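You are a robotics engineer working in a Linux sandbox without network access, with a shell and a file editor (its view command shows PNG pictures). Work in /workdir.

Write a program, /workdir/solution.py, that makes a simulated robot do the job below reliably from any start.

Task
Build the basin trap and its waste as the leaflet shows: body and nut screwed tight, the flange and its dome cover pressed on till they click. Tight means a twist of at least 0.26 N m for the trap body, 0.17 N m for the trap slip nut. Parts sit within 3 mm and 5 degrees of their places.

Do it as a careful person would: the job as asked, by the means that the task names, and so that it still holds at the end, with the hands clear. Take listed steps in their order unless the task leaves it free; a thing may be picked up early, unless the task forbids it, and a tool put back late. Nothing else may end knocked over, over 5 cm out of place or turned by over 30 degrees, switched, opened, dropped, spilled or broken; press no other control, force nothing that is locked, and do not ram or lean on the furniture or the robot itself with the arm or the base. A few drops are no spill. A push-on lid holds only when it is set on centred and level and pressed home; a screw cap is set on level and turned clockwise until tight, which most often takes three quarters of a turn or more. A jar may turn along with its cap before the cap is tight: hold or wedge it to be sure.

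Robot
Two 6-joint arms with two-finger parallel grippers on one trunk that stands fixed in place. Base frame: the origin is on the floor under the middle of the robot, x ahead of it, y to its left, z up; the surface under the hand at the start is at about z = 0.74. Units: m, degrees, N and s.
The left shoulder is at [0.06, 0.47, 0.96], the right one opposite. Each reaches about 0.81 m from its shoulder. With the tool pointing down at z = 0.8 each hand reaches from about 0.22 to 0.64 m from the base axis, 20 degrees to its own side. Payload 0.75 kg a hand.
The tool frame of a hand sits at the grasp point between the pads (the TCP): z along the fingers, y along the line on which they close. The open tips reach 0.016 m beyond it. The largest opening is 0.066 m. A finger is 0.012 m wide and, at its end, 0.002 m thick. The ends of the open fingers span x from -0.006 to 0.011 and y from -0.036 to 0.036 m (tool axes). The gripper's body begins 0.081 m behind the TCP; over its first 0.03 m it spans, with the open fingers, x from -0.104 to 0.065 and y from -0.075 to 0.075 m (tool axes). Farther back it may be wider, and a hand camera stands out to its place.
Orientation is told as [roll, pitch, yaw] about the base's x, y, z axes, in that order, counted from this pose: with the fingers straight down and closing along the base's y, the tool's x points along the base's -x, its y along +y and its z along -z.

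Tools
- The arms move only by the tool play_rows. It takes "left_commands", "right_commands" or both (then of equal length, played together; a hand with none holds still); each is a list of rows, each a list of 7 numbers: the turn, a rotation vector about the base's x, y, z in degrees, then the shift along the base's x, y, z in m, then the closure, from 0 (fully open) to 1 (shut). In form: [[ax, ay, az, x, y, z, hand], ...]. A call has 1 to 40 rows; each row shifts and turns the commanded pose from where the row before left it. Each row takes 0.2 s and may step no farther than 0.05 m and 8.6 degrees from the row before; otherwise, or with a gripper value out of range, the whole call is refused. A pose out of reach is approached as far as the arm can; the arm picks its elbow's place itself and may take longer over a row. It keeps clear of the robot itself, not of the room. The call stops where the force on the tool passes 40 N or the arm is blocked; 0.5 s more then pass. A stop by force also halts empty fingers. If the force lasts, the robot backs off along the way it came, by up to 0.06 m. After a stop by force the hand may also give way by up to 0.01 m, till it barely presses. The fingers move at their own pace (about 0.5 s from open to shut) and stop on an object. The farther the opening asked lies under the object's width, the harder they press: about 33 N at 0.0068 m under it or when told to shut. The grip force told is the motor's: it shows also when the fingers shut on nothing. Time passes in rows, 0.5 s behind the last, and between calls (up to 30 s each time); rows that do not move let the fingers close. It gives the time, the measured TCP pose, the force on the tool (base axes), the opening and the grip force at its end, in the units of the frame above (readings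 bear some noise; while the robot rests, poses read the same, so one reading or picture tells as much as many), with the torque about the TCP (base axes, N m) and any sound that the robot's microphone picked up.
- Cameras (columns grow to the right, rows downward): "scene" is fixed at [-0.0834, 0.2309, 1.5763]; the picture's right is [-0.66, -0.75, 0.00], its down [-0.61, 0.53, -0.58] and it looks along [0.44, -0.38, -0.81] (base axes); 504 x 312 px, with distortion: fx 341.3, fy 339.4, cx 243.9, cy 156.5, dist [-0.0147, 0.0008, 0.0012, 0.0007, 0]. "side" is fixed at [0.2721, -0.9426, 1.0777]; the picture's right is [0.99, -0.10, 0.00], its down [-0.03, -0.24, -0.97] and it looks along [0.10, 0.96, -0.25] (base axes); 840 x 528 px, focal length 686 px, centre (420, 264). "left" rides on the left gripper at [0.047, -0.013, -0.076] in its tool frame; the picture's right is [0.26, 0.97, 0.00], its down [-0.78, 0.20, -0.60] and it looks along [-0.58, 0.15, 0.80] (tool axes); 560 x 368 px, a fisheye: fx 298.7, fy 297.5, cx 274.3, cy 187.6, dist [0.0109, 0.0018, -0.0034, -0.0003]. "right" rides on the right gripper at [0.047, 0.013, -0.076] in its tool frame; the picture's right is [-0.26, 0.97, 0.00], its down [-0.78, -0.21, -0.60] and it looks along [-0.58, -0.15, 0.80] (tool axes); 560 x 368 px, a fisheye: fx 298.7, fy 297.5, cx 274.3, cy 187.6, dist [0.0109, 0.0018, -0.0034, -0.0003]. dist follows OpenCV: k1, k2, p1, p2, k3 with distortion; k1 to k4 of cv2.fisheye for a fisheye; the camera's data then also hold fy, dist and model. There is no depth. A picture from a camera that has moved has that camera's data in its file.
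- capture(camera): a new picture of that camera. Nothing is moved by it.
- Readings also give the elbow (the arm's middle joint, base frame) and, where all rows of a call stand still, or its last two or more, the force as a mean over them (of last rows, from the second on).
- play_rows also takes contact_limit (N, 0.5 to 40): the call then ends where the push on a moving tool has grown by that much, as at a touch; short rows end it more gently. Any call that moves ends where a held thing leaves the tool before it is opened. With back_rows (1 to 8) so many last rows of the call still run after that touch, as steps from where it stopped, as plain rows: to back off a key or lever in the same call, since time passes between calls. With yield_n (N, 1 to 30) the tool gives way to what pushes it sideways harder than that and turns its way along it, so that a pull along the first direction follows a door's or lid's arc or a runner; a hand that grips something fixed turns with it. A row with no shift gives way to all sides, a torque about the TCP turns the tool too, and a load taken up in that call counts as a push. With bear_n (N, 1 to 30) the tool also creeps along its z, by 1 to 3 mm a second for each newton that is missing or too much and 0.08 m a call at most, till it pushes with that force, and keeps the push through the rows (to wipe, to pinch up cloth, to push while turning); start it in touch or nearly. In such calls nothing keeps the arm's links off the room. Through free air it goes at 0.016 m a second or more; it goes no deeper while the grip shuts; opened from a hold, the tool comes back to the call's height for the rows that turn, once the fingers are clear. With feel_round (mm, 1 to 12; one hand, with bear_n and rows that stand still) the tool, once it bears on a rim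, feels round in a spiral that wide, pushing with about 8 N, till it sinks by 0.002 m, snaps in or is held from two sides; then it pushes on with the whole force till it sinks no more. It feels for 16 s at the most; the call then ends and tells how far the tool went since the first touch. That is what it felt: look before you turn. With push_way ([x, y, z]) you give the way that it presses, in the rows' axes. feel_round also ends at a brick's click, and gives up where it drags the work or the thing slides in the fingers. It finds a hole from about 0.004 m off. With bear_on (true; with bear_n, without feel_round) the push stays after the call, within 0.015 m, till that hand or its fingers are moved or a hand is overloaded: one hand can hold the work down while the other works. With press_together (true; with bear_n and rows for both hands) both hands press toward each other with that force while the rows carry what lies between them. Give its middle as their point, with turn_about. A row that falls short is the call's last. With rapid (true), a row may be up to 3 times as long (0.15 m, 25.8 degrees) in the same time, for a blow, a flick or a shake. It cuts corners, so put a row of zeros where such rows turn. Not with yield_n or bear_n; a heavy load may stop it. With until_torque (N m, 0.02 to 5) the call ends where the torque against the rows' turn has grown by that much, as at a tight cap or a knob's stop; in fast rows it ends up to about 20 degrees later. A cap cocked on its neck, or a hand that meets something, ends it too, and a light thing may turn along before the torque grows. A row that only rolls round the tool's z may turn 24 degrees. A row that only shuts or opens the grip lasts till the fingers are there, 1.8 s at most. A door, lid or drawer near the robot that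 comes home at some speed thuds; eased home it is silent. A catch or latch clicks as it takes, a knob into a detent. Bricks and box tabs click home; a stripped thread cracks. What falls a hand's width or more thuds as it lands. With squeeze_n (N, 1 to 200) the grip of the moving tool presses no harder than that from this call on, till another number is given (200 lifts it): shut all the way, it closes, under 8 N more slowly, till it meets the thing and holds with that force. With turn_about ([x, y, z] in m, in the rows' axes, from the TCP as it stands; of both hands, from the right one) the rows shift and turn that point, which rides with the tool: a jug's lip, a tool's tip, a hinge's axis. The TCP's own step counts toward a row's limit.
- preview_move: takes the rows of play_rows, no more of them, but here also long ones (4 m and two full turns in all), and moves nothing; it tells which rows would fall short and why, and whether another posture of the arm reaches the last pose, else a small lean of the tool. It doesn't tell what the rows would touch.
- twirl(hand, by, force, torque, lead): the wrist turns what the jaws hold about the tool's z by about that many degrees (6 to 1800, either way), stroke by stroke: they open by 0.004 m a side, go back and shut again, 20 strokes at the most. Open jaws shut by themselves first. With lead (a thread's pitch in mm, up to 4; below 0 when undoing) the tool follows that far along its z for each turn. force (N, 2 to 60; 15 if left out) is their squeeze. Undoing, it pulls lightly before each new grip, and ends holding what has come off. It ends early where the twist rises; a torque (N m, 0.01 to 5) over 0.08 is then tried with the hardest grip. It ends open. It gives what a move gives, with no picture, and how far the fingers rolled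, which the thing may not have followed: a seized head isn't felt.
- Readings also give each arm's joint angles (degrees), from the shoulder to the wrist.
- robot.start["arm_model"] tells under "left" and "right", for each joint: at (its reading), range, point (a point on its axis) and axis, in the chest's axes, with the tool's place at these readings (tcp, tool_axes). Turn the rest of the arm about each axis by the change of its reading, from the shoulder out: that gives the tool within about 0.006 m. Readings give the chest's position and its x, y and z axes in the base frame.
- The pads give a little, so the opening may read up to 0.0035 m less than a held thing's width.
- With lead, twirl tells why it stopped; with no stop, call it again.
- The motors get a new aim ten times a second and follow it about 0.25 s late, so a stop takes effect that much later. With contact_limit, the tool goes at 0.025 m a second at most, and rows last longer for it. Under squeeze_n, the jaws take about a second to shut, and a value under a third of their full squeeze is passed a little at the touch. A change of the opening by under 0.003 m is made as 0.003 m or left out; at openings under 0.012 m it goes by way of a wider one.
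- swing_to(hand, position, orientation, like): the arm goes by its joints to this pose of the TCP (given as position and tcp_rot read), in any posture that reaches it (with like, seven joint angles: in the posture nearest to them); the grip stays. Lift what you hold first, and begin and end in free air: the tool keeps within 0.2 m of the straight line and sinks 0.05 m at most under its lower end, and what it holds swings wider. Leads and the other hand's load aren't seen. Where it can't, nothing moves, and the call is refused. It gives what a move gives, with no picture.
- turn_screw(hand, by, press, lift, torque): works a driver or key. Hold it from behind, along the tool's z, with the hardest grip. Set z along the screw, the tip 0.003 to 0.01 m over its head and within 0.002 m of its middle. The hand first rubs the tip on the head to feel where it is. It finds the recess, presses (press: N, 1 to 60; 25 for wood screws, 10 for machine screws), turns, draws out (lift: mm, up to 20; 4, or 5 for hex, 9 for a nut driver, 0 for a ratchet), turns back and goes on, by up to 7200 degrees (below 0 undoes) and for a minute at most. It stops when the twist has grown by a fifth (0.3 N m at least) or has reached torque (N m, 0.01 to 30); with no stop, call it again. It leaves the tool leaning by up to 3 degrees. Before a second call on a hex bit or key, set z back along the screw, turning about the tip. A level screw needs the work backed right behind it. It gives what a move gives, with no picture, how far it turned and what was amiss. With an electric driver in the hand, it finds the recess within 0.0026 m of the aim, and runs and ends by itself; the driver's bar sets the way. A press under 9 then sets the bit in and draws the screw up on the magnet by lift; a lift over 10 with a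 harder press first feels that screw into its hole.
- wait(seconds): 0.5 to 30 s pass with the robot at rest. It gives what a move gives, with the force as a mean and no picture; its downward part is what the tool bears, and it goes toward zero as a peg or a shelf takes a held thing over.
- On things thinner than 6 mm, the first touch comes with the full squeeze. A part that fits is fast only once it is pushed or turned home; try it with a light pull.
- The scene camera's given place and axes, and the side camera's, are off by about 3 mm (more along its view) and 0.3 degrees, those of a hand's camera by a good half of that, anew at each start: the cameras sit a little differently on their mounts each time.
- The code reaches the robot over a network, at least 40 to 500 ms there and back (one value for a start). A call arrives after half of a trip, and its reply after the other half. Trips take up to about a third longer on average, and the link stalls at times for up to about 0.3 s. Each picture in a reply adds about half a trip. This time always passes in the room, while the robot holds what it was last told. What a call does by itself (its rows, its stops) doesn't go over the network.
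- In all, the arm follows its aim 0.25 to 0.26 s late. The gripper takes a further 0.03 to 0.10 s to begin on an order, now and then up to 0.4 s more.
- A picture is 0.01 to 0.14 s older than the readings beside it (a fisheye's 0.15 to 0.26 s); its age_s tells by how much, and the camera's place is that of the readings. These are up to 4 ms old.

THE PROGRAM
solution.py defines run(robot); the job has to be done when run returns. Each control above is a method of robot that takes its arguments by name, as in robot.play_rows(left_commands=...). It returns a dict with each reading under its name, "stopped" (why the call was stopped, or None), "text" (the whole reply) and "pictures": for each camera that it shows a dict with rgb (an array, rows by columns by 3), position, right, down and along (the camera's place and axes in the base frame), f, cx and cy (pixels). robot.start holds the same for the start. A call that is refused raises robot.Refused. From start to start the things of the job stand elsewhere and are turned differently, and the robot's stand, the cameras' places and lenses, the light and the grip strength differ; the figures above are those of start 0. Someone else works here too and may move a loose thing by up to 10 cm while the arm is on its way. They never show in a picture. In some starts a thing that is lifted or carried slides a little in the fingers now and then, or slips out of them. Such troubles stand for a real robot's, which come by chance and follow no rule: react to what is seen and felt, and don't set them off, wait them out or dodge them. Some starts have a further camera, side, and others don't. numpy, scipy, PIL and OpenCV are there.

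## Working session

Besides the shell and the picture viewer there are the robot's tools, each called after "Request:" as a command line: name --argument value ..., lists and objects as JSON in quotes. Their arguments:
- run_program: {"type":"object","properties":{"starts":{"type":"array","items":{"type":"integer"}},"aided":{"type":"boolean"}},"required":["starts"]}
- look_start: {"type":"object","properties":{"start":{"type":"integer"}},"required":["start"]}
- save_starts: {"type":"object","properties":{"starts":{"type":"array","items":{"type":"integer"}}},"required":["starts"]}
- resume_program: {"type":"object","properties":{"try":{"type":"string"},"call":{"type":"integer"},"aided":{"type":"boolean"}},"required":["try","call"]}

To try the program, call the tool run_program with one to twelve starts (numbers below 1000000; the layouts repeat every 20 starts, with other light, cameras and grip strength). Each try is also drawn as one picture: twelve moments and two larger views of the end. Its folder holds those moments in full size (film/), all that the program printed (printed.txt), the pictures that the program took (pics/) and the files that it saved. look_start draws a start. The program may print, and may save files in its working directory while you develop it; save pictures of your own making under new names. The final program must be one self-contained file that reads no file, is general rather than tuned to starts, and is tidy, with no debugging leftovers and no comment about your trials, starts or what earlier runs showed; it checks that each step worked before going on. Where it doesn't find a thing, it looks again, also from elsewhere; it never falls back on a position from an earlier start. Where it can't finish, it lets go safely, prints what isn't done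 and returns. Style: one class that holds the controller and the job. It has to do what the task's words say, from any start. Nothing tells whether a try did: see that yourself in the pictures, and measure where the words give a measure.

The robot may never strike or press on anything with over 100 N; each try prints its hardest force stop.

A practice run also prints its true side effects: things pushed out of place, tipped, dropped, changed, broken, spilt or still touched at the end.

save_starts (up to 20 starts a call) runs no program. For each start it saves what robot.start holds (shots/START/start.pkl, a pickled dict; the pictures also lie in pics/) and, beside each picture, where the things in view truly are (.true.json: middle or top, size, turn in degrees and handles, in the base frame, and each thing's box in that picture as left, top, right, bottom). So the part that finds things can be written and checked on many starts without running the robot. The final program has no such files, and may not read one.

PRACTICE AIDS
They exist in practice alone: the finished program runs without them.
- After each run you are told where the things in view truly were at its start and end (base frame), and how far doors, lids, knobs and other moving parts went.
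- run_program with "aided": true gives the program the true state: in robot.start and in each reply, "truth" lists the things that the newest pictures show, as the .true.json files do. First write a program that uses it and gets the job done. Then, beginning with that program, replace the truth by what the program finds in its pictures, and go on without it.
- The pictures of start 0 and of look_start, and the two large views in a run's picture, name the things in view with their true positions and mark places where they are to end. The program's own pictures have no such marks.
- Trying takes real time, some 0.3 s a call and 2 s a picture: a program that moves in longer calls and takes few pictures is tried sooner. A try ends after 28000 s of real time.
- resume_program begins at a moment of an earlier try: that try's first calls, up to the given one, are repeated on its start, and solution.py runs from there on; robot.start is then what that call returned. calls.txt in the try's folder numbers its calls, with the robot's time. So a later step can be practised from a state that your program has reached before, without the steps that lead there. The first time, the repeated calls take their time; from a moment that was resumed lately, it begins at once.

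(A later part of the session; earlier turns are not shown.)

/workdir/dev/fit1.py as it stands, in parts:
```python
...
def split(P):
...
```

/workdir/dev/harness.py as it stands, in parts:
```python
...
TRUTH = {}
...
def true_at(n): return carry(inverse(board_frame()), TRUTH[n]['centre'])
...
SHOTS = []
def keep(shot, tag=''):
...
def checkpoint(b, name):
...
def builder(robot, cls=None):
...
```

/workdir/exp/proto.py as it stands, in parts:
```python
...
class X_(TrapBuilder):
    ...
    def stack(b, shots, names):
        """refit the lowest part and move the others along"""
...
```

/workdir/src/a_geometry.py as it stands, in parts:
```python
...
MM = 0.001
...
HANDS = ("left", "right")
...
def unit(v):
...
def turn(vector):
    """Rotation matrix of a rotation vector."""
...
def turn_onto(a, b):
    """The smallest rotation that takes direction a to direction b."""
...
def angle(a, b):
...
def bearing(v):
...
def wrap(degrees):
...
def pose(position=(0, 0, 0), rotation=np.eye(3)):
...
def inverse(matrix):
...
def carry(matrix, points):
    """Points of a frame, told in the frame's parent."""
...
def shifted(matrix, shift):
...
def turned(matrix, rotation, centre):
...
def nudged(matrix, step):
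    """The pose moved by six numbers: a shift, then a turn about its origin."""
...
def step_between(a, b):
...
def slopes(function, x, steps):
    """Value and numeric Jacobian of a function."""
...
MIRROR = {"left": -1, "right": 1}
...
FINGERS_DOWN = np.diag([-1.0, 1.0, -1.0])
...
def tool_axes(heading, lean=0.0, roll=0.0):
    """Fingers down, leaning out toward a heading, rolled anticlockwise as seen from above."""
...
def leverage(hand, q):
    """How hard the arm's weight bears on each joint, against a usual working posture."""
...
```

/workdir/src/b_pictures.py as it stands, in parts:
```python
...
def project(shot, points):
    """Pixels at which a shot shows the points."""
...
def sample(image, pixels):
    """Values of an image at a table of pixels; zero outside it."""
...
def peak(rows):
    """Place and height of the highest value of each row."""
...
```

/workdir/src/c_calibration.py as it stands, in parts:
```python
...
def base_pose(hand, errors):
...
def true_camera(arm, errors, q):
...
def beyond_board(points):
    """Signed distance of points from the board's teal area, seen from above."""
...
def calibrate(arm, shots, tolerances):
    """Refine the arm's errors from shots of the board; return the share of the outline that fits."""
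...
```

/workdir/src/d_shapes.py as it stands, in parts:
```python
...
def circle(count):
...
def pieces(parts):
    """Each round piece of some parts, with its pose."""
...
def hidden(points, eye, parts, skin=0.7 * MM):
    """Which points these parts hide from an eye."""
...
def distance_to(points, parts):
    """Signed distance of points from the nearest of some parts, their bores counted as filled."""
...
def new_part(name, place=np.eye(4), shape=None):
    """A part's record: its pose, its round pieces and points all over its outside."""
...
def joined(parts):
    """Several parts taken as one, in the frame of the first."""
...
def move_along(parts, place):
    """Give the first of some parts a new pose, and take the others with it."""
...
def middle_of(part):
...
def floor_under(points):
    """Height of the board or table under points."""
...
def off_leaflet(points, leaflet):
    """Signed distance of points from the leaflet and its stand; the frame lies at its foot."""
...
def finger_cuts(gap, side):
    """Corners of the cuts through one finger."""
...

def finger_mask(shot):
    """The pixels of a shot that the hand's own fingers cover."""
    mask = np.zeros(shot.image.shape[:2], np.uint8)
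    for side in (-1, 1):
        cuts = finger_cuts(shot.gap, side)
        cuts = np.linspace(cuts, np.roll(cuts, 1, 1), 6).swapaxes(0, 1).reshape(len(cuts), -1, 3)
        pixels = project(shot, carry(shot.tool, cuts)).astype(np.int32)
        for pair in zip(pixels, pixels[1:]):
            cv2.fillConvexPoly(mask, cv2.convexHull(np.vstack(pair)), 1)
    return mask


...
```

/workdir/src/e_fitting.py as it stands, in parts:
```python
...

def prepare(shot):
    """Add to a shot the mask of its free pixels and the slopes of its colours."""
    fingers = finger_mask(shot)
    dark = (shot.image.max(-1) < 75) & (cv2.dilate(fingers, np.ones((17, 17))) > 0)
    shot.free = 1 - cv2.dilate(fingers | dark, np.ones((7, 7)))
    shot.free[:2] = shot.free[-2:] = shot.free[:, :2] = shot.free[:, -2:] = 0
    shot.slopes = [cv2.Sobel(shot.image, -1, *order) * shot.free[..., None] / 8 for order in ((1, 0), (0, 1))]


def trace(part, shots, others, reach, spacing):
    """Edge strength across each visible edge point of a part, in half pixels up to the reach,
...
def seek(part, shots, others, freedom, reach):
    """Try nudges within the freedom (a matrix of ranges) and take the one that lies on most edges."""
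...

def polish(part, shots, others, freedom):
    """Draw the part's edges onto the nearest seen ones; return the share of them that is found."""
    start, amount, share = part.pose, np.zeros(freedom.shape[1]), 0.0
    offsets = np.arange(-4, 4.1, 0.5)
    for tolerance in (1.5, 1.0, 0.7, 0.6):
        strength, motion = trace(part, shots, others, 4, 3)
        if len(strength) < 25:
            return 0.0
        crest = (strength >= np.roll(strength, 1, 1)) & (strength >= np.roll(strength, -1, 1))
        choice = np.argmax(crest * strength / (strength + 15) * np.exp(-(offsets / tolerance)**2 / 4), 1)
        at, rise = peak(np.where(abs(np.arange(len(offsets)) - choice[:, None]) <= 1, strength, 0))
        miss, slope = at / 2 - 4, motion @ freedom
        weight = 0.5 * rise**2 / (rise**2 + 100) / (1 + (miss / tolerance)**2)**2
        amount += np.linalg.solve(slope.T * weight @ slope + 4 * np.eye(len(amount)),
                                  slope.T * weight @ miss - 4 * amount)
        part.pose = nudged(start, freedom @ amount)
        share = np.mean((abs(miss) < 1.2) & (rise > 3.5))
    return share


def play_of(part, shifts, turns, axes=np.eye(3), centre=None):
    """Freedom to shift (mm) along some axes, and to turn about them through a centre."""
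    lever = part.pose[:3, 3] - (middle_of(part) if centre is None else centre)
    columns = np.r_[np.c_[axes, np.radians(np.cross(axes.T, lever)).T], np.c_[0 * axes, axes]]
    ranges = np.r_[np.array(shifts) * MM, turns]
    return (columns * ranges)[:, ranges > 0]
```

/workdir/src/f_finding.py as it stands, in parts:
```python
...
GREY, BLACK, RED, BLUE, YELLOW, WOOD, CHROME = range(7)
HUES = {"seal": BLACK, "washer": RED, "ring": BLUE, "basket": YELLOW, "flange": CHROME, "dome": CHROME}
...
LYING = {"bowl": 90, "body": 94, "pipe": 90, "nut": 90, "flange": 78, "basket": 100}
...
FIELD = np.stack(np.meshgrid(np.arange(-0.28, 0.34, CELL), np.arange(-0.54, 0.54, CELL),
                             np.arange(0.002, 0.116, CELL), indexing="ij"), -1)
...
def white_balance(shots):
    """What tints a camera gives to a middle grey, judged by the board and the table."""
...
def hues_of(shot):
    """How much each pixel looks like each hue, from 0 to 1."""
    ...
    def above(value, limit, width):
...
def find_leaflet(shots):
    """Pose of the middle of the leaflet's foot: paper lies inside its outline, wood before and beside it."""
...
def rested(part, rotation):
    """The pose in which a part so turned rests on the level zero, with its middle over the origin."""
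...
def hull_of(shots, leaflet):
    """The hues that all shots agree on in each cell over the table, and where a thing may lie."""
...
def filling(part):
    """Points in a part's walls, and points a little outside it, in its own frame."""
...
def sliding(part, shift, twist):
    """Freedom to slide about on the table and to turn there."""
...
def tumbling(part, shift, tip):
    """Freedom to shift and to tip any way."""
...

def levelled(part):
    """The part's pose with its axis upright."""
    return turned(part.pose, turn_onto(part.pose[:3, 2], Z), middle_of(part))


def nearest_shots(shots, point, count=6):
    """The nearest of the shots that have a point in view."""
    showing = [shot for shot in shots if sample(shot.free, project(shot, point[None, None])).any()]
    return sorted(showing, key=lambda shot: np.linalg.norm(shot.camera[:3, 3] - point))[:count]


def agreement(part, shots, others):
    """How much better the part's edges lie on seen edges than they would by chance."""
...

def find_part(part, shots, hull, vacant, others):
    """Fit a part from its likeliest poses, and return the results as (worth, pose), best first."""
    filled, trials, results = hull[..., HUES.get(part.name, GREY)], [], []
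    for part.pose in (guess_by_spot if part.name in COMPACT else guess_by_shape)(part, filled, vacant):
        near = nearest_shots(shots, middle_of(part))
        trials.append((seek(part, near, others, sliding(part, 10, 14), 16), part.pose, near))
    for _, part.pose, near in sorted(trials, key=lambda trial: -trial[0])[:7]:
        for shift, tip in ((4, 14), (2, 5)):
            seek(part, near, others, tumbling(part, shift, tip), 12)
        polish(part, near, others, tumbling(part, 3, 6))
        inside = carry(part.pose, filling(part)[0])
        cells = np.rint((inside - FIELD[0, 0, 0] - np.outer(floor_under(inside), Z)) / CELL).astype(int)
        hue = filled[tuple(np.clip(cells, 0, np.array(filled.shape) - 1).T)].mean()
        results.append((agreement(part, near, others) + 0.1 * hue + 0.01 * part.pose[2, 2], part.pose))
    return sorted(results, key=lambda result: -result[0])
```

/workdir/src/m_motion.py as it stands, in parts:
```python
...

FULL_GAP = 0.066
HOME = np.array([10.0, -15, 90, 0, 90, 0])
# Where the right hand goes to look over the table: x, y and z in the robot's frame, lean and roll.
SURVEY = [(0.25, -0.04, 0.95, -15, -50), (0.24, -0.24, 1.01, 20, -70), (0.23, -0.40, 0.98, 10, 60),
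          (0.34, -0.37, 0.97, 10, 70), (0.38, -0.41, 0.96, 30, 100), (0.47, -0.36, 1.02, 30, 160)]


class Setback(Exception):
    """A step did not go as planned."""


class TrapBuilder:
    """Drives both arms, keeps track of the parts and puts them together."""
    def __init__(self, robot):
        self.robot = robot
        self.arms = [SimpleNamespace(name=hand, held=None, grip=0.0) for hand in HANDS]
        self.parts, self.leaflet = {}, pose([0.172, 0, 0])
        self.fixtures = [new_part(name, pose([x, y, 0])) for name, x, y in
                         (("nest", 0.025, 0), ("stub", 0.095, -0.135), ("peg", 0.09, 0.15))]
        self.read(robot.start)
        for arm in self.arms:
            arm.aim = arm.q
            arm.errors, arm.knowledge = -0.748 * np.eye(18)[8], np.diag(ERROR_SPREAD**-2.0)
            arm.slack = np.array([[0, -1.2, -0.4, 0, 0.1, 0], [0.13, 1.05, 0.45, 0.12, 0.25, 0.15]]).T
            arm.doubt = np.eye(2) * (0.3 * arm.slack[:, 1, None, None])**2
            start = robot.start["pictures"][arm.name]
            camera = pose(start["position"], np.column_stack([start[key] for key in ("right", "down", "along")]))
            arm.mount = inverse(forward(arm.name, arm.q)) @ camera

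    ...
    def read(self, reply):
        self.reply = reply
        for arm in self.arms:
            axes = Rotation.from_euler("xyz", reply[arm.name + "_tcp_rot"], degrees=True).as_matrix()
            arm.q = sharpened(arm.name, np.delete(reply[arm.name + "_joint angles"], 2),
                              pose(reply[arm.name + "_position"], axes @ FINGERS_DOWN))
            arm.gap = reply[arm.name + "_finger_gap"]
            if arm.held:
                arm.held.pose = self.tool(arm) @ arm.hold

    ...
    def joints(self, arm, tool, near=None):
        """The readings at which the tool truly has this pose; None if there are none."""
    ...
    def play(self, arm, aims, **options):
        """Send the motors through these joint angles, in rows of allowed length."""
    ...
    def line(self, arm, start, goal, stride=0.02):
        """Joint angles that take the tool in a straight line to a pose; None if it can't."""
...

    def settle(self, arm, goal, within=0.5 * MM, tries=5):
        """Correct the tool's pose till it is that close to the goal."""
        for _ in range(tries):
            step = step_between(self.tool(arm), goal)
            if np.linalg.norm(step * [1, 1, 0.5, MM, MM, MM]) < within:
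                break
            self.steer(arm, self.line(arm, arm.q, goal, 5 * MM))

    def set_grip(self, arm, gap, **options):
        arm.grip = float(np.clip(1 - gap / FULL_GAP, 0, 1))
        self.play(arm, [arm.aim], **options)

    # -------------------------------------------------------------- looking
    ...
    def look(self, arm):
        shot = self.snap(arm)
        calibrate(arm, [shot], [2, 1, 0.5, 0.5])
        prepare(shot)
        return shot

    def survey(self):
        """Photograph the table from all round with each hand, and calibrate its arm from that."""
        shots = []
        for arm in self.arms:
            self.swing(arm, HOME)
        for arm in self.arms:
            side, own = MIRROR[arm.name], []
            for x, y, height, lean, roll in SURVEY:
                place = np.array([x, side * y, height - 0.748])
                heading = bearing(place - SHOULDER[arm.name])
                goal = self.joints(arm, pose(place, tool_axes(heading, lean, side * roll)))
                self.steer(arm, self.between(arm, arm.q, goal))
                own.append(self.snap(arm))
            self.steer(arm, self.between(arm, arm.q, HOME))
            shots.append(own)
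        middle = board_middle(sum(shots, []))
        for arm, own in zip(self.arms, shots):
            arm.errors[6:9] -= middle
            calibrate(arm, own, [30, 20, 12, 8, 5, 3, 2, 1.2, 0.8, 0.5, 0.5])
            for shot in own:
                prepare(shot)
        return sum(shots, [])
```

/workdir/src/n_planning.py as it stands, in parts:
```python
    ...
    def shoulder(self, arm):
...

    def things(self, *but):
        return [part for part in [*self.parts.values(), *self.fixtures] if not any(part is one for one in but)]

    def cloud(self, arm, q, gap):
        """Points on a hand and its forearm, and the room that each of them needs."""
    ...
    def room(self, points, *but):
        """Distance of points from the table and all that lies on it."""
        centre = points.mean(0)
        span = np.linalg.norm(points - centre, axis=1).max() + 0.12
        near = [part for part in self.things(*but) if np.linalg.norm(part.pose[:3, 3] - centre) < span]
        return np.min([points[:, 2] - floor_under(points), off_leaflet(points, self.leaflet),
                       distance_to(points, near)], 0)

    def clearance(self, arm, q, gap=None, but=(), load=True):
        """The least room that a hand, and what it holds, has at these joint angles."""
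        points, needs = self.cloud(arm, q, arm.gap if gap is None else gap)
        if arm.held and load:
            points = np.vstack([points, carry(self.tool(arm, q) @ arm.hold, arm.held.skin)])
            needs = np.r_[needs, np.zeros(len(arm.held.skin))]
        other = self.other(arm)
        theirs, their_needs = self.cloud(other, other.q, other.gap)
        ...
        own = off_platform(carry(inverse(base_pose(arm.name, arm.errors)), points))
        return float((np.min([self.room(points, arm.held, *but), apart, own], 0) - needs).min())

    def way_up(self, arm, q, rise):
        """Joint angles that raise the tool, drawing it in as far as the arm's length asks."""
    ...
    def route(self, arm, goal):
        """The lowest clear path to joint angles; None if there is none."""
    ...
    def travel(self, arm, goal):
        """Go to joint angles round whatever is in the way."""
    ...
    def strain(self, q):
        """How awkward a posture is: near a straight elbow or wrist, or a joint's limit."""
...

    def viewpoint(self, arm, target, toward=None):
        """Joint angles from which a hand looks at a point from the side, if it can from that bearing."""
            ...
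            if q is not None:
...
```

```bash
cd /workdir && cp -r src /tmp/src_before_job && grep -rhoi "heard[^\"]*" runs/02[0-7]*/printed.txt | sort | uniq -c | head; python - <<'EOF'
s=open('src/d_shapes.py').read()
s=s.replace('''def finger_mask(shot):
    """The pixels of a shot that the hand's own fingers cover."""
    mask = np.zeros(shot.image.shape[:2], np.uint8)
    for side in (-1, 1):
        cuts = finger_cuts(shot.gap, side)
        cuts = np.linspace(cuts, np.roll(cuts, 1, 1), 6).swapaxes(0, 1).reshape(len(cuts), -1, 3)
        pixels = project(shot, carry(shot.tool, cuts)).astype(np.int32)
''','''def finger_mask(shot, tool, gap):
    """The pixels of a shot that a hand's fingers cover."""
    mask = np.zeros(shot.image.shape[:2], np.uint8)
    for side in (-1, 1):
        cuts = finger_cuts(gap, side)
        cuts = np.linspace(cuts, np.roll(cuts, 1, 1), 6).swapaxes(0, 1).reshape(len(cuts), -1, 3)
        pixels = project(shot, carry(tool, cuts)).astype(np.int32)
''')
open('src/d_shapes.py','w').write(s)

s=open('src/e_fitting.py').read()
s=s.replace('''def prepare(shot):
    """Add to a shot the mask of its free pixels and the slopes of its colours."""
    fingers = finger_mask(shot)
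    dark = (shot.image.max(-1) < 75) & (cv2.dilate(fingers, np.ones((17, 17))) > 0)
    shot.free = 1 - cv2.dilate(fingers | dark, np.ones((7, 7)))
''','''def prepare(shot, *other_hand):
    """Add to a shot the mask of the pixels that no finger covers, and the slopes of its colours."""
    fingers = finger_mask(shot, shot.tool, shot.gap)
    fingers |= (shot.image.max(-1) < 75) & (cv2.dilate(fingers, np.ones((17, 17))) > 0)
    if other_hand:
        fingers |= finger_mask(shot, *other_hand)
    shot.free = 1 - cv2.dilate(fingers, np.ones((7, 7)))
''')
a=s.index('def polish('); b=s.index('def play_of(')
s=s[:a]+'''def misses(part, shot, others, tolerance):
    """Pixels from a part's edges to the nearest seen ones, the weight of each, and its slopes."""
    strength, motion = trace(part, [shot], others, 4, 3)
    offsets = np.arange(-4, 4.1, 0.5)
    crest = (strength >= np.roll(strength, 1, 1)) & (strength >= np.roll(strength, -1, 1))
    choice = np.argmax(crest * strength / (strength + 15) * np.exp(-(offsets / tolerance)**2 / 4), 1)
    at, rise = peak(np.where(abs(np.arange(len(offsets)) - choice[:, None]) <= 1, strength, 0))
    miss = at / 2 - 4
    return miss, 0.5 * rise**2 / (rise**2 + 100) / (1 + (miss / tolerance)**2)**2, motion


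def polish(fits, shots, others, drift=0.0):
    """Draw the edges of some parts, given as (part, freedom), onto the nearest seen ones.
    The cameras after the first may be out of place by the drift."""
    parts = [part for part, _ in fits]
    starts, cameras = [part.pose for part in parts], [shot.camera for shot in shots]
    sizes = [freedom.shape[1] for _, freedom in fits] + [3] * len(shots)
    slots = np.split(np.arange(sum(sizes)), np.cumsum(sizes)[:-1])
    drifts, amount = drift * np.sign(np.arange(len(shots))), np.zeros(sum(sizes))
    for tolerance in (1.5, 1.0, 0.7, 0.6):
        normal, pull = 4 * np.eye(len(amount)), -4 * amount
        for ((part, freedom), own), (shot, spread, shared) in product(
                zip(fits, slots), zip(shots, drifts, slots[len(fits):])):
            miss, weight, motion = misses(part, shot, [*parts, *others], tolerance)
            slope = np.zeros((len(miss), len(amount)))
            slope[:, own], slope[:, shared] = motion @ freedom, -spread * motion[:, :3]
            normal += slope.T * weight @ slope
            pull += slope.T * weight @ miss
        amount += np.linalg.solve(normal, pull)
        for (part, freedom), start, own in zip(fits, starts, slots):
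            part.pose = nudged(start, freedom @ amount[own])
        for shot, camera, spread, shared in zip(shots, cameras, drifts, slots[len(fits):]):
            shot.camera = shifted(camera, spread * amount[shared])


'''+s[b:]
open('src/e_fitting.py','w').write(s)

s=open('src/f_finding.py').read()
s=s.replace("polish(part, near, others, tumbling(part, 3, 6))","polish([(part, tumbling(part, 3, 6))], near, others)")
a=s.index('def levelled('); b=s.index('def nearest_shots(')
s=s[:a]+'''def stand_level(part):
    """Stand a part that is nearly upright level on the board, table or rails; tell whether it is."""
    if angle(part.pose[:3, 2], Z) > 8:
        return False
    place = turned(part.pose, turn_onto(part.pose[:3, 2], Z), middle_of(part))
    levels = floor_under(place[:3, 3]) + np.array([0, 0.007 * (part.height < 0.01)]) - place[2, 3]
    if abs(levels).min() > 0.004:
        return False
    part.pose = shifted(place, Z * levels[abs(levels).argmin()])
    return True


'''+s[b:]
s=s.replace('''def find_part(''','''def is_seen(part, shots, others):
    """Whether the shots show a part's edges, and its colour if it has one, where it is thought to be."""
    hue, shares = HUES.get(part.name, CHROME), []
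    points = carry(part.pose, filling(part)[0])
    for shot in shots * (hue != CHROME):
        pixels = project(shot, points[None])
        shown = (sample(shot.free, pixels)[0] > 0) & ~hidden(points, shot.camera[:3, 3], others)
        shares.extend(sample(hues_of(shot), pixels)[0, shown, hue])
    return agreement(part, shots, others) > 0.05 and (len(shares) < 10 or np.mean(shares) > 0.25)


def find_part(''')
open('src/f_finding.py','w').write(s)
EOF
cat > src/g_recipes.py <<'EOF'


# ------------------------------------------------------------------ how each part is handled

def recipe(onto, squeeze, slant, *millimetres):
    names = ("grip", "depth", "width", "meets", "freed", "seat")
    return SimpleNamespace(onto=onto, squeeze=squeeze, slant=slant, **dict(zip(names, np.array(millimetres) * MM)))


# In the leaflet's order: the part that it goes onto, the squeeze (N), the most that the hand may
# slant against its axis; in mm the height of the grip on it, how far the tips reach past that and
# its width there; then the height of its foot where it meets the stack, is let go and is home.
RECIPES = {
    "bowl": recipe(None, 20, 40, 28, 8, 56.4, 0, 0, 0),
    "seal": recipe("bowl", 15, 10, 2, 2.5, 3.9, 51, 51.5, 36),
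    "body": recipe("bowl", 200, 0, 76, 6, 40.6, 50, 48.5, 40),
    "pipe": recipe("body", 25, 30, 92, 6, 32, 122, 67, 66),
    "washer": recipe("pipe", 15, 20, 5, 2, 3.8, 171, 168, 122),
    "ring": recipe("pipe", 12, 20, 1.5, 3, 40.6, 171, 160, 129),
    "nut": recipe("pipe", 200, 20, 14, 6, 51, 150, 142, 112),
    "flange": recipe("pipe", 25, 20, 44.5, 5, 58.4, 171, 157, 155),
    "basket": recipe("flange", 15, 30, 31, 5, 11.6, 201, 180, 177),
    "dome": recipe("basket", 20, 20, 4.5, 3.5, 51.8, 215, 208.5, 207),
}
# The soft rings are pinched by their wall, at this radius, so that they stay round.
WALL = {"seal": 26.6 * MM, "washer": 18.1 * MM}
# The twist (N m) at which a thread is tight, and the threads' pitch.
TIGHT, PITCH = {"body": 0.26, "nut": 0.17}, 3 * MM
CLICKING = ("flange", "dome")
# The opening with which the fingertips push a part home.
PUSH_GAP = {"seal": 51.5 * MM, "pipe": 27.5 * MM, "washer": 34.5 * MM, "ring": 34.5 * MM,
            "flange": 44 * MM, "basket": 0.0, "dome": 0.0}
FULL_GAP, TIP, PAD_MIDDLE = 66 * MM, 16 * MM, 3.5 * MM


def slanted(around, slant):
    """Axes of a tool that comes down a part's axis, slanted about the line on which it closes."""
    return turn(Z * around) @ turn(Y * slant) @ FINGERS_DOWN


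def grasp(name, around, slant=0, side=0):
    """The tool's pose in a part's frame. A threaded part is held on the axis of the wrist."""
    how, axes = RECIPES[name], slanted(around, slant)
    held_at = [0 if name in TIGHT else PAD_MIDDLE, side * WALL.get(name, 0), TIP - how.depth]
    return pose(Z * how.grip - axes @ held_at, axes)


def opening_for(name):
    return min(RECIPES[name].width + (9 if name in WALL else 16) * MM, FULL_GAP)


def backed(tool, distance):
    return shifted(tool, -tool[:3, 2] * distance)


def all_round(point, rotation=np.eye(3)):
    """A pose at a point, turned every way about the vertical."""
    return [pose(point, turn(Z * yaw) @ rotation) for yaw in range(0, 360, 15)]
EOF
python - <<'EOF'
s=open('/workdir/src/m_motion.py').read()
s=s.replace("FULL_GAP = 0.066\n","")
s=s.replace('''(0.47, -0.36, 1.02, 30, 160)]
''','''(0.47, -0.36, 1.02, 30, 160)]
# The spots of the table that it then looks at, each from a bearing against that of its arm.
OVERVIEW = [(-0.09, -0.1, 0), (0.07, -0.1, 20), (0.08, -0.3, -40), (-0.03, -0.33, 50), (-0.1, -0.3, -70)]
FIXTURES = [("nest", 0.025, 0), ("stub", 0.095, -0.135), ("peg", 0.09, 0.15), ("long rails", -0.075, 0.13),
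            ("short rails", -0.01, 0.225), ("short rails", -0.09, 0.225)]
''')
a=s.index('        self.parts, self.leaflet ='); b=s.index('        self.read(robot.start)')
s=s[:a]+'''        self.fixtures = [new_part(name, pose([x, y, 0])) for name, x, y in FIXTURES]
        self.parts, self.stack, self.done, self.clicked = {}, [], [], set()
        self.leaflet = self.site = self.step = None
        self.unknown_height = 0.0
        self.chance = np.random.default_rng(0)
'''+s[b:]
s=s.replace('''        self.reply = reply
''','''        self.reply = reply
        if "heard: snap" in reply["text"]:
            self.clicked.add(self.step)
''')
s=s.replace('''            self.steer(arm, self.line(arm, arm.q, goal, 5 * MM))

    def set_grip(self, arm, gap, **options):
        arm.grip = float(np.clip(1 - gap / FULL_GAP, 0, 1))
        self.play(arm, [arm.aim], **options)
''','''            self.go(arm, goal, 5 * MM)

    def lower(self, arm, goal, most, until=lambda: False):
        """Go down to a pose, pushing harder (N) where it does not give, up to the most."""
        push, stride, left = 0, 3 * MM, self.tool(arm)[2, 3] - goal[2, 3]
        while left > 0.6 * MM and push <= most and not until():
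            self.go(arm, shifted(goal, Z * max(left - stride, 0)), 2.5 * MM, free=False, push=-Z * push)
            before, left = left, self.tool(arm)[2, 3] - goal[2, 3]
            if before - left < 0.35 * min(stride, before):
                push, stride = push + 3, 3 * MM
            elif not push:
                stride = min(stride + 2 * MM, 7 * MM)

    def ease(self, arm):
        """Stop pushing, and stay in place."""
        self.play(arm, [arm.q + arm.slack[:, 0] * leverage(arm.name, arm.q)] * 2)

    def set_grip(self, arm, gap, squeeze=200):
        arm.grip = float(np.clip(1 - gap / FULL_GAP, 0, 1))
        self.play(arm, [arm.aim], squeeze_n=squeeze)
''')
s=s.replace('''    def settle(self''','''    def go(self, arm, goal, stride=0.01, **options):
        """Take the tool in a straight line to a pose."""
        path = self.line(arm, arm.q, goal, stride)
        if path is None:
            raise Setback("the %s hand cannot go straight on" % arm.name)
        self.steer(arm, path, **options)

    def settle(self''')
s=s.replace('''        shot = self.snap(arm)
        calibrate(arm, [shot], [2, 1, 0.5, 0.5])
        prepare(shot)
        return shot
''','''        """A shot from where the hand is. What it shows of the board keeps the arm calibrated."""
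        shot, other = self.snap(arm), self.other(arm)
        calibrate(arm, [shot], [2, 1, 0.5, 0.5])
        shot.tool, shot.camera, shot.balance = self.tool(arm), true_camera(arm, arm.errors, arm.q), arm.balance
        close = np.linalg.norm(self.tool(other)[:3, 3] - shot.camera[:3, 3]) < 0.35
        prepare(shot, *[self.tool(other), other.gap] * int(close))
        if arm.held:
            arm.held.pose = shot.tool @ arm.hold
        return shot
''')
s=s.replace('''            for shot in own:
                prepare(shot)
''','''            arm.balance = white_balance(own)
            for shot in own:
                shot.balance = arm.balance
                prepare(shot)
''')
open('/workdir/src/m_motion.py','w').write(s)

s=open('/workdir/src/n_planning.py').read()
s=s.replace('''    def things(self, *but):
        return [part for part in [*self.parts.values(), *self.fixtures] if not any(part is one for one in but)]
''','''    def parts_but(self, *but):
        return [part for part in self.parts.values() if not any(part is one for one in but)]
''')
s=s.replace('''        near = [part for part in self.things(*but) if np.linalg.norm(part.pose[:3, 3] - centre) < span]
        return np.min([points[:, 2] - floor_under(points), off_leaflet(points, self.leaflet),
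                       distance_to(points, near)], 0)
''','''        near = [part for part in self.parts_but(*but) + self.fixtures
                if np.linalg.norm(part.pose[:3, 3] - centre) < span]
        return np.min([points[:, 2] - floor_under(points) - self.unknown_height,
                       off_leaflet(points, self.leaflet), distance_to(points, near)], 0)
''')
s=s.replace('''    def clearance(self, arm, q, gap=None, but=(), load=True):
        """The least room that a hand, and what it holds, has at these joint angles."""
        points, needs = self.cloud(arm, q, arm.gap if gap is None else gap)
        if arm.held and load:''','''    def margins(self, arm, q, gap, but=(), load=False):
        """The room that each point of a hand, and of its load, has to spare at these joint angles."""
        points, needs = self.cloud(arm, q, gap)
        if load:''')
s=s.replace('''        return float((np.min([self.room(points, arm.held, *but), apart, own], 0) - needs).min())
''','''        return np.min([self.room(points, arm.held, *but), apart, own], 0) - needs

    def clearance(self, arm, q):
        return self.margins(arm, q, arm.gap, load=bool(arm.held)).min()
''')
a=s.index('    def viewpoint(')
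s=s[:a]+'''    def easiest(self, arm, options, gap, rise=0.0, but=(), wound=False):
        """Of some (cost, tool pose), the one that is least awkward and least crowded, with room
        to back off and to rise; None if none is clear. Wound, the wrist can turn far clockwise."""
        ranked, best = [], None
        for cost, tool in options:
            q = self.joints(arm, tool, HOME)
            near = q is not None and [q, *(self.joints(arm, there, q) for there in
                                           (backed(tool, 0.03), shifted(tool, Z * rise)))]
            if near and all(at is not None for at in near):
                cost += max(map(self.strain, near)) + wound * (MIRROR[arm.name] * q[5] + 160) / 4
                ranked.append(SimpleNamespace(cost=cost, arm=arm, tool=tool, near=near))
        for option in sorted(ranked, key=lambda option: option.cost):
            if best and best.cost < option.cost + 0.5 * best.crowding:
                break
            margins = np.concatenate([self.margins(arm, q, gap, but) for q in option.near[:2]])
            option.crowding = 300 * np.linalg.norm(np.maximum(0.008 - margins, 0))
            option.cost += option.crowding + 3000 * max(0.002 - margins.min(), 0)
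            if margins.min() > -MM and (best is None or option.cost < best.cost):
                best = option
        return best

    def viewpoint(self, arm, target, distance, lean, heading, either_way=False):
        """Joint angles from which a hand sees a point, as nearly as may be from that far, at that
        lean and along that heading; None if it can't see the point at all."""
        options, own = [], bearing(target - self.shoulder(arm))
        sight = arm.mount[:3, :3] @ unit(np.array([0, -0.27, 1]))
        for swing, tip, scale in product(range(-90, 91, 15), (-15, 0, 15, 30, 45, 60), (1, 1.2, 1.5, 1.9)):
            axes = tool_axes(own + swing, tip)
            q = self.joints(arm, pose(target - axes @ (arm.mount[:3, 3] + sight * distance * scale), axes), HOME)
            if q is not None:
                askew = abs(wrap(2 * (own + swing - heading)) / 2 if either_way else wrap(own + swing - heading))
                options.append((40 * scale + abs(tip - lean) / 2 + askew / 3 + self.strain(q) / 4, q))
        others = [part for part in self.parts.values() if distance_to(target[None], [part])[0] > 0.02]
        for _, q in sorted(options, key=lambda option: option[0])[:120]:
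            eye = true_camera(arm, arm.errors, q)[:3, 3]
            if not hidden(target[None], eye, others)[0] and self.clearance(arm, q) > 0.018 and self.route(arm, q):
                return q
        return None

    def park(self, arm):
        self.travel(arm, HOME)
'''
open('/workdir/src/n_planning.py','w').write(s)
EOF
cat > src/o_stock.py <<'EOF'

    # -------------------------------------------------------------- keeping track of the parts

    def view(self, arm, *wish):
        """Go to a viewpoint and look; a list of that one shot, or of none if there is no such place."""
        q = self.viewpoint(arm, *wish)
        if q is None:
            return []
        self.travel(arm, q)
        return [self.look(arm)]

    def look_round(self, spots):
        """Shots of some spots by both hands, from above the height of anything that lies about."""
        shots, self.unknown_height = [], 0.115
        try:
            for arm in self.arms:
                for point, swing in spots(MIRROR[arm.name]):
                    swing += self.chance.uniform(-25, 25)
                    shots += self.view(arm, point, 0.27, 10, bearing(point - self.shoulder(arm)) + swing)
                self.park(arm)
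        finally:
            self.unknown_height = 0.0
        return shots

    def take_stock(self, shots=()):
        """Find every part anew. Where one is in doubt, look at its likeliest places again."""
        shots = [*shots, *self.look_round(
            lambda side: [(np.array([x, side * y, 0]), side * swing) for x, y, swing in OVERVIEW])]
        if self.stack:
            self.find_stack_anywhere(shots)
        doubts = self.find_loose_parts(shots)
        if doubts:
            shots += self.look_round(lambda side: [(point, swing) for point in doubts for swing in (-45, 45)
                                                   if side * point[1] < 0.1])
            self.find_loose_parts(shots)

    def find_loose_parts(self, shots):
        """Look for each part that is not built in; return the places that are in doubt."""
        hull, vacant = hull_of(shots, self.leaflet)
        self.parts, doubts = {part.name: part for part in self.stack}, []
        for name in ("washer", "ring", "body", "bowl", "nut", "pipe", "basket", "seal", "flange", "dome"):
            if name in self.parts:
                continue
            part, found = new_part(name), self.parts_but()
            free = vacant & (distance_to(FIELD[:, :, 3].reshape(-1, 3), found).reshape(vacant.shape) > 0.008)
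            results = find_part(part, shots, hull, free, found)
            if results and results[0][0] < 0.15:
                doubts.append(carry(results[0][1], Z * part.height / 2))
            if results and results[0][0] > 0.1:
                part.pose, self.parts[name] = results[0][1], part
                self.refit(part, nearest_shots(shots, middle_of(part)), 2)
        return doubts

    def refit(self, part, shots, shift):
        """Fit a loose part anew within some millimetres of its known place; tell whether it is there."""
        others = self.parts_but(part)
        seek(part, shots, others, sliding(part, shift, 8), 22)
        seek(part, shots, others, tumbling(part, 2, 8), 12)
        polish([(part, tumbling(part, 2, 5))], shots, others)
        if stand_level(part):
            seek(part, shots, others, sliding(part, 2, 3), 10)
            polish([(part, play_of(part, [2, 2, 0.5], [0, 0, 3 * (part.name == "body")]))], shots, others)
        return is_seen(part, shots, others)

    def hold_freedom(self, arm, scale):
        """How a held part may lie in the fingers: a pinched ring droops, any part pivots on the pads."""
        part, tool = arm.held, self.tool(arm)
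        pivot = carry(tool, [PAD_MIDDLE, 0, TIP - RECIPES[part.name].depth])
        turns = [6 * scale if part.name in WALL else 1.5, 4 * scale, 3 * (part.name == "body")]
        return play_of(part, [2 * scale, 1, 2 * scale], turns, tool[:3, :3], pivot)

    def check_hold(self, arm, shot):
        """See how the held part lies in the fingers now."""
        part, trials = arm.held, []
        if abs(arm.gap - RECIPES[part.name].width + MM) > (2 if part.name in WALL else 4) * MM:
            raise Setback("the %s is not in the hand as it should be" % part.name)
        for scale in (1, 2.5, 6):
            part.pose = shot.tool @ arm.hold
            seek(part, [shot], [], self.hold_freedom(arm, scale), int(10 + 8 * scale))
            seek(part, [shot], [], self.hold_freedom(arm, 0.7), 10)
            polish([(part, self.hold_freedom(arm, 0.7))], [shot], [])
            trials.append((agreement(part, [shot], []) - 0.012 * scale, part.pose))
        part.pose = max(trials, key=lambda trial: trial[0])[1]
        arm.hold = inverse(shot.tool) @ part.pose

    def find_stack(self, shots, shift=3, but=()):
        """Fit the stack as one within some millimetres of its known place, as the first shot has it.
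        The other shots are made to agree with that."""
        whole, others = joined(self.stack), self.parts_but(*self.stack)
        twist = 6 * ("body" in [part.name for part in self.stack])
        for share in (1, 0.3):
            seek(whole, shots, others, play_of(whole, [shift * share] * 2 + [0], [0, 0, twist * share]), 8 + 2 * shift)
        polish([(whole, play_of(whole, [2, 2, 0], [0, 0, twist / 3]))], shots, others, MM)
        move_along(self.stack, whole.pose)
        return agreement(whole, shots, others)

    def find_stack_anywhere(self, shots):
        """Find the stack, which someone may have moved, and the part of the present step if it is on it."""
        self.parts = {part.name: part for part in self.stack}
        whole, trials = joined(self.stack), []
        start, spouted = whole.pose, len(self.stack) > 2
        for x, y in product(np.arange(-5, 6) * 0.02, repeat=2):
            whole.pose = shifted(start, [x, y, 0])
            near = nearest_shots(shots, whole.pose[:3, 3], 4)
            score = seek(whole, near, [], play_of(whole, [11, 11, 0], [0, 0, 0]), 18)
            trials.append((score + 0.02 * (x == y == 0), whole.pose, near))
        _, whole.pose, near = max(trials, key=lambda trial: trial[0])
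        seek(whole, near, [], play_of(whole, [3, 3, 0], [0, 0, 20 * spouted]), 18)
        move_along(self.stack, whole.pose)
        if self.find_stack(near) < 0.05:
            raise Setback("the stack is not to be seen")
        if self.step not in self.done:
            part = self.parts.setdefault(self.step, new_part(self.step))
            self.find_on_stack(part, near)

    def on_axis(self, height):
        """The point at that height on the axis of the part that the present step's part goes onto."""
        base = self.parts[RECIPES[self.step].onto].pose
        return carry(base, Z * (height - base[2, 3]) / base[2, 2])

    def stack_top(self):
        return max(part.pose[2, 3] + part.height for part in self.stack)

    def find_on_stack(self, part, shots):
        """Look for a part along the stack. Count it to the stack if it is there, and tell whether it is."""
        self.stack = [other for other in self.stack if other is not part]
        how, trials, others = RECIPES[part.name], [], self.parts_but(part)
        rotation = turn(Z * bearing(part.pose[:3, 0]))
        for height in np.arange(how.seat, max(how.meets, how.freed) + 4 * MM, 3 * MM):
            part.pose = pose(self.on_axis(height), rotation)
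            seek(part, shots, others, play_of(part, [1.5, 1.5, 2], [4, 4, 15 * (part.name == "body")]), 12)
            polish([(part, tumbling(part, 1, 3))], shots, others)
            trials.append((agreement(part, shots, others), part.pose))
        for _, part.pose in sorted(trials, key=lambda trial: -trial[0])[:4]:
            if is_seen(part, shots, others):
                self.stack.append(part)
                return True
        return False

    def watch(self, arm, height):
        """Have the other hand look at the stack at that height, across this hand's own view."""
        watcher, target = self.other(arm), self.stack[0].pose[:3, 3] + Z * height
        return self.view(watcher, target, 0.16, 50, bearing(self.tool(arm)[:3, 1]), True)

    def inspect(self, arm, part):
        """See with both hands where a part has got to on the stack; return how far it is from home."""
        how = RECIPES[part.name]
        shots = [self.look(arm), *self.watch(arm, how.seat + part.height)]
        self.stack = [other for other in self.stack if other is not part]
        self.find_stack(shots)
        if not self.find_on_stack(part, shots):
            raise Setback("the %s is not on the stack" % part.name)
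        rim = carry(part.pose, circle(12) * part.pieces[0].tubes[0, 1])
        return (rim[:, 2].max() + part.pose[2, 3]) / 2 - how.seat
EOF
cat > src/p_handling.py <<'EOF'

    # -------------------------------------------------------------- taking and putting

    def plan(self, part, places, most_slant, rise, wound=False):
        """The easiest way to take a part and bring it to one of some (cost, pose); None if there is none."""
        plans, name = [], part.name
        gap, but = opening_for(name), [part] * (name in WALL)
        for arm, slant, side in product(self.arms, range(-most_slant, most_slant + 1, 10),
                                        (-1, 1) if name in WALL else (0,)):
            tools = [part.pose @ grasp(name, around, slant, side) for around in range(0, 360, 15)]
            take = self.easiest(arm, [(25 * abs(tool[2, 1]), tool) for tool in tools if tool[2, 2] < -0.2],
                                gap, 0.02, but)
            if take:
                take.grasp = inverse(part.pose) @ take.tool
                put = self.easiest(arm, [(cost, place @ take.grasp) for cost, place in places],
                                   gap, rise, [part, *self.stack[:1] * (name in WALL)], wound)
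                if put:
                    plans.append((take.cost + put.cost + abs(slant) * (0.6 if name in WALL else 0.2), take))
        return min(plans, key=lambda plan: plan[0])[1] if plans else None

    def pick(self, part, take):
        """Take a part as planned and lift it. Tell whether that was done: the plan may not suit
        the part as it is seen from near."""
        arm, how = take.arm, RECIPES[part.name]
        self.park(self.other(arm))
        hovers = [self.joints(arm, backed(take.tool, distance), take.near[0]) for distance in (0.06, 0.045)]
        self.travel(arm, next(q for q in [*hovers, take.near[1]] if q is not None))
        self.set_grip(arm, FULL_GAP)
        shot = self.look(arm)
        if not self.refit(part, [shot], 7):
            raise Setback("the %s is not where it was" % part.name)
        q = self.joints(arm, part.pose @ take.grasp)
        if q is None or self.margins(arm, q, opening_for(part.name), [part] * (part.name in WALL)).min() < -2 * MM:
            return False
        tips_clear = min(part.height - how.grip + how.depth + 6 * MM + 0.02 * np.sqrt(1 - take.grasp[2, 2]**2), 0.03)
        self.settle(arm, backed(part.pose @ take.grasp, tips_clear), MM, 2)
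        if not self.refit(part, [self.look(arm), shot][:1 + (part.pose[2, 2] < 0.999)], 3):
            raise Setback("the %s has been moved" % part.name)
        self.set_grip(arm, opening_for(part.name))
        self.settle(arm, part.pose @ take.grasp, 0.7 * MM, 4)
        self.close_on(arm, part)
        arm.held, arm.hold = part, inverse(self.tool(arm)) @ part.pose
        arm.hold[1, 3] += (inverse(take.grasp) - arm.hold)[1] @ [0, 0, how.grip, 1]
        self.steer(arm, self.way_up(arm, arm.q, 0.025) or [take.near[2]])
        self.check_hold(arm, self.look(arm))
        return True

    def close_on(self, arm, part):
        self.set_grip(arm, 0, RECIPES[part.name].squeeze)
        self.play(arm, [arm.aim] * 3)
        if abs(arm.gap - RECIPES[part.name].width + MM) > (2 if part.name in WALL else 4) * MM:
            raise Setback("the fingers did not close on the %s as they should" % part.name)

    def let_go(self, arm, gap, distance=0.03):
        """Open the fingers where they are, and draw them back."""
        self.ease(arm)
        arm.held = None
        self.set_grip(arm, gap)
        self.go(arm, backed(self.tool(arm), distance))

    def bring(self, arm, places, rise, wound=False):
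        """Take the held part to that far over the easiest of some (cost, pose); return that pose."""
        part = arm.held
        put = self.easiest(arm, [(cost, place @ inverse(arm.hold)) for cost, place in places],
                           opening_for(part.name), rise, self.stack[:1] * (part.name in WALL), wound)
        if put is None:
            raise Setback("the %s cannot be brought to its place as it is held" % part.name)
        self.travel(arm, put.near[2])
        return put.tool @ arm.hold

    def tool_for(self, arm, foot, axis=Z):
        """The tool's pose that puts the held part's foot at a point, with its axis along a way."""
        rotation = (self.tool(arm) @ arm.hold)[:3, :3]
        return pose(foot, turn_onto(rotation[:, 2], axis) @ rotation) @ inverse(arm.hold)

    def set_down(self, arm, places):
        """Put the held part on the board, in the easiest of some (cost, pose)."""
        part, place = arm.held, self.bring(arm, places, 0.02)
        self.check_hold(arm, self.look(arm))
        goal = self.tool_for(arm, place[:3, 3], place[:3, 2])
        self.settle(arm, shifted(goal, Z * 0.006), MM, 2)
        self.lower(arm, shifted(goal, -Z * 1.5 * MM), 3)
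        self.let_go(arm, opening_for(part.name))
        self.set_grip(arm, FULL_GAP)
        if not self.refit(part, [self.look(arm)], 4):
            raise Setback("the %s did not stay where it was put" % part.name)

    def board_spots(self, margin):
        spots = FIELD[::3, ::3, 0].reshape(-1, 3) * [1, 1, 0]
        return spots[beyond_board(spots) < -margin]

    def reaches(self, spots):
        """How far spots lie from the nearer shoulder and from the farther, as seen from above."""
        return np.sort([np.linalg.norm((spots - self.shoulder(arm))[:, :2], axis=1) for arm in self.arms], 0)

    def off_platform(self, spots):
        return off_platform(carry(inverse(base_pose(HANDS[0], self.arms[0].errors)), spots))

    def free_spots(self, part, radius):
        """A few empty spots of the board, away from the site and within easy reach, as (cost, spot)."""
        spots = self.board_spots(min(radius, 0.03) + 0.008)
        others = self.parts_but(part) + self.fixtures
        room = np.min([distance_to(spots + Z * height, others) for height in (0.003, 0.03)], 0) - radius
        costs = 300 * np.maximum(self.reaches(spots)[0] - 0.47, 0) + 500 * np.maximum(0.04 - room, 0)
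        costs += 500 * np.maximum(0.07 - self.off_platform(spots), 0)
        costs[(room < 0.01) | (np.linalg.norm(spots - self.site, axis=1) < radius + 0.085)] = np.inf
        chosen = []
        while len(chosen) < 5 and costs.min() < np.inf:
            chosen.append((costs.min(), spots[costs.argmin()]))
            costs[np.linalg.norm(spots - chosen[-1][1], axis=1) < 0.05] = np.inf
        return chosen

    def upright_places(self, part):
        radius = np.linalg.norm(part.skin[:, :2], axis=1).max()
        return [(cost, place) for cost, spot in self.free_spots(part, min(radius, 0.04))
                for place in all_round(spot) if self.room(carry(shifted(place, Z * 0.01), part.skin), part).min() > 0.007]

    def lying_places(self, part):
        """Places for a part to lie with its top toward a shoulder, from where it can be stood up."""
        rotation = part.pose[:3, :3]
        if abs(rotation[2, 2]) > 0.5:
            rotation = turn(X * LYING.get(part.name, 90))
        places = []
        for cost, spot in self.free_spots(part, part.height / 2):
            homeward = min((self.shoulder(arm) - spot for arm in self.arms), key=np.linalg.norm)
            for swing in range(-90, 91, 15):
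                yaw = bearing(homeward) - bearing(rotation[:, 2]) + swing
                place = shifted(rested(part, turn(Z * yaw) @ rotation), spot)
                if self.room(carry(shifted(place, Z * 0.01), part.skin), part).min() > 0.005:
                    places.append((cost + abs(swing) / 3, place))
        return places

    def restage(self, part):
        """Stand a part upright on a free spot or, if no hand can, lay it so that one can next time."""
        for places in (self.upright_places(part), self.lying_places(part)):
            take = self.plan(part, places, 120, 0.02)
            if take:
                if self.pick(part, take):
                    self.set_down(take.arm, places)
                return
        raise Setback("no hand can take the %s" % part.name)

    def fetch(self, part, places, rise, wound=False):
        """Take a part so that it can go to one of some places, moving it first if need be; return the arm."""
        for _ in range(6):
            for arm in self.arms:
                self.park(arm)
            take = self.plan(part, places, RECIPES[part.name].slant, rise, wound)
            if take is None:
                self.restage(part)
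            elif self.pick(part, take):
                return take.arm
        raise Setback("found no way to take the %s" % part.name)
EOF
cat > src/q_job.py <<'EOF'

    # -------------------------------------------------------------- the job

    def in_the_way(self, site):
        """The loose parts that lie too near a site; the seal is gone before the stack grows."""
        return [part for part in self.parts_but(*self.stack) if part.name != "bowl" and
                distance_to(site + np.outer([0.005, 0.04], Z), [part]).min() < (0.04 if part.name == "seal" else 0.075)]

    def choose_site(self):
        """The spot of the board where one hand can work upright, the other can help, and little is in the way."""
        bowl = self.parts["bowl"]
        spots = self.board_spots(0.04)
        if bowl.pose[2, 2] > 0.999 and beyond_board(bowl.pose[:3, 3]) < -0.035:
            spots = np.vstack([spots, bowl.pose[:3, 3] * [1, 1, 0]])
        spots = spots[(distance_to(spots + Z * 0.003, self.fixtures) > 0.04) & (self.off_platform(spots) > 0.05)]
        near, far = self.reaches(spots)
        costs = 1500 * np.maximum(near - 0.52, 0) + 1000 * np.maximum(far - 0.56, 0) + 30 * far
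        costs += 6 * (np.linalg.norm(spots - bowl.pose[:3, 3], axis=1) > 0.002)
        costs += [7 * len(self.in_the_way(spot)) for spot in spots]
        return spots[costs.argmin()]

    def clear_site(self):
        for _ in range(8):
            for part in self.in_the_way(self.site)[:1]:
                for arm in self.arms:
                    self.park(arm)
                self.restage(part)
        if self.in_the_way(self.site):
            raise Setback("the site could not be cleared")

    def place_bowl(self, bowl):
        self.site = self.choose_site()
        self.clear_site()
        if np.linalg.norm(bowl.pose[:3, 3] - self.site) > 0.004:
            places = [(0, place) for place in all_round(self.site)]
            self.set_down(self.fetch(bowl, places, 0.02), places)
        if bowl.pose[2, 2] < 0.999:
            raise Setback("the bowl does not stand level")
        self.stack = [bowl]

    def sight(self, arm):
        """See with both hands how the held part lies against the one that it goes onto."""
        part, base = arm.held, self.parts[RECIPES[self.step].onto]
        shots = [self.look(arm), self.look(self.other(arm))]
        self.check_hold(arm, shots[0])
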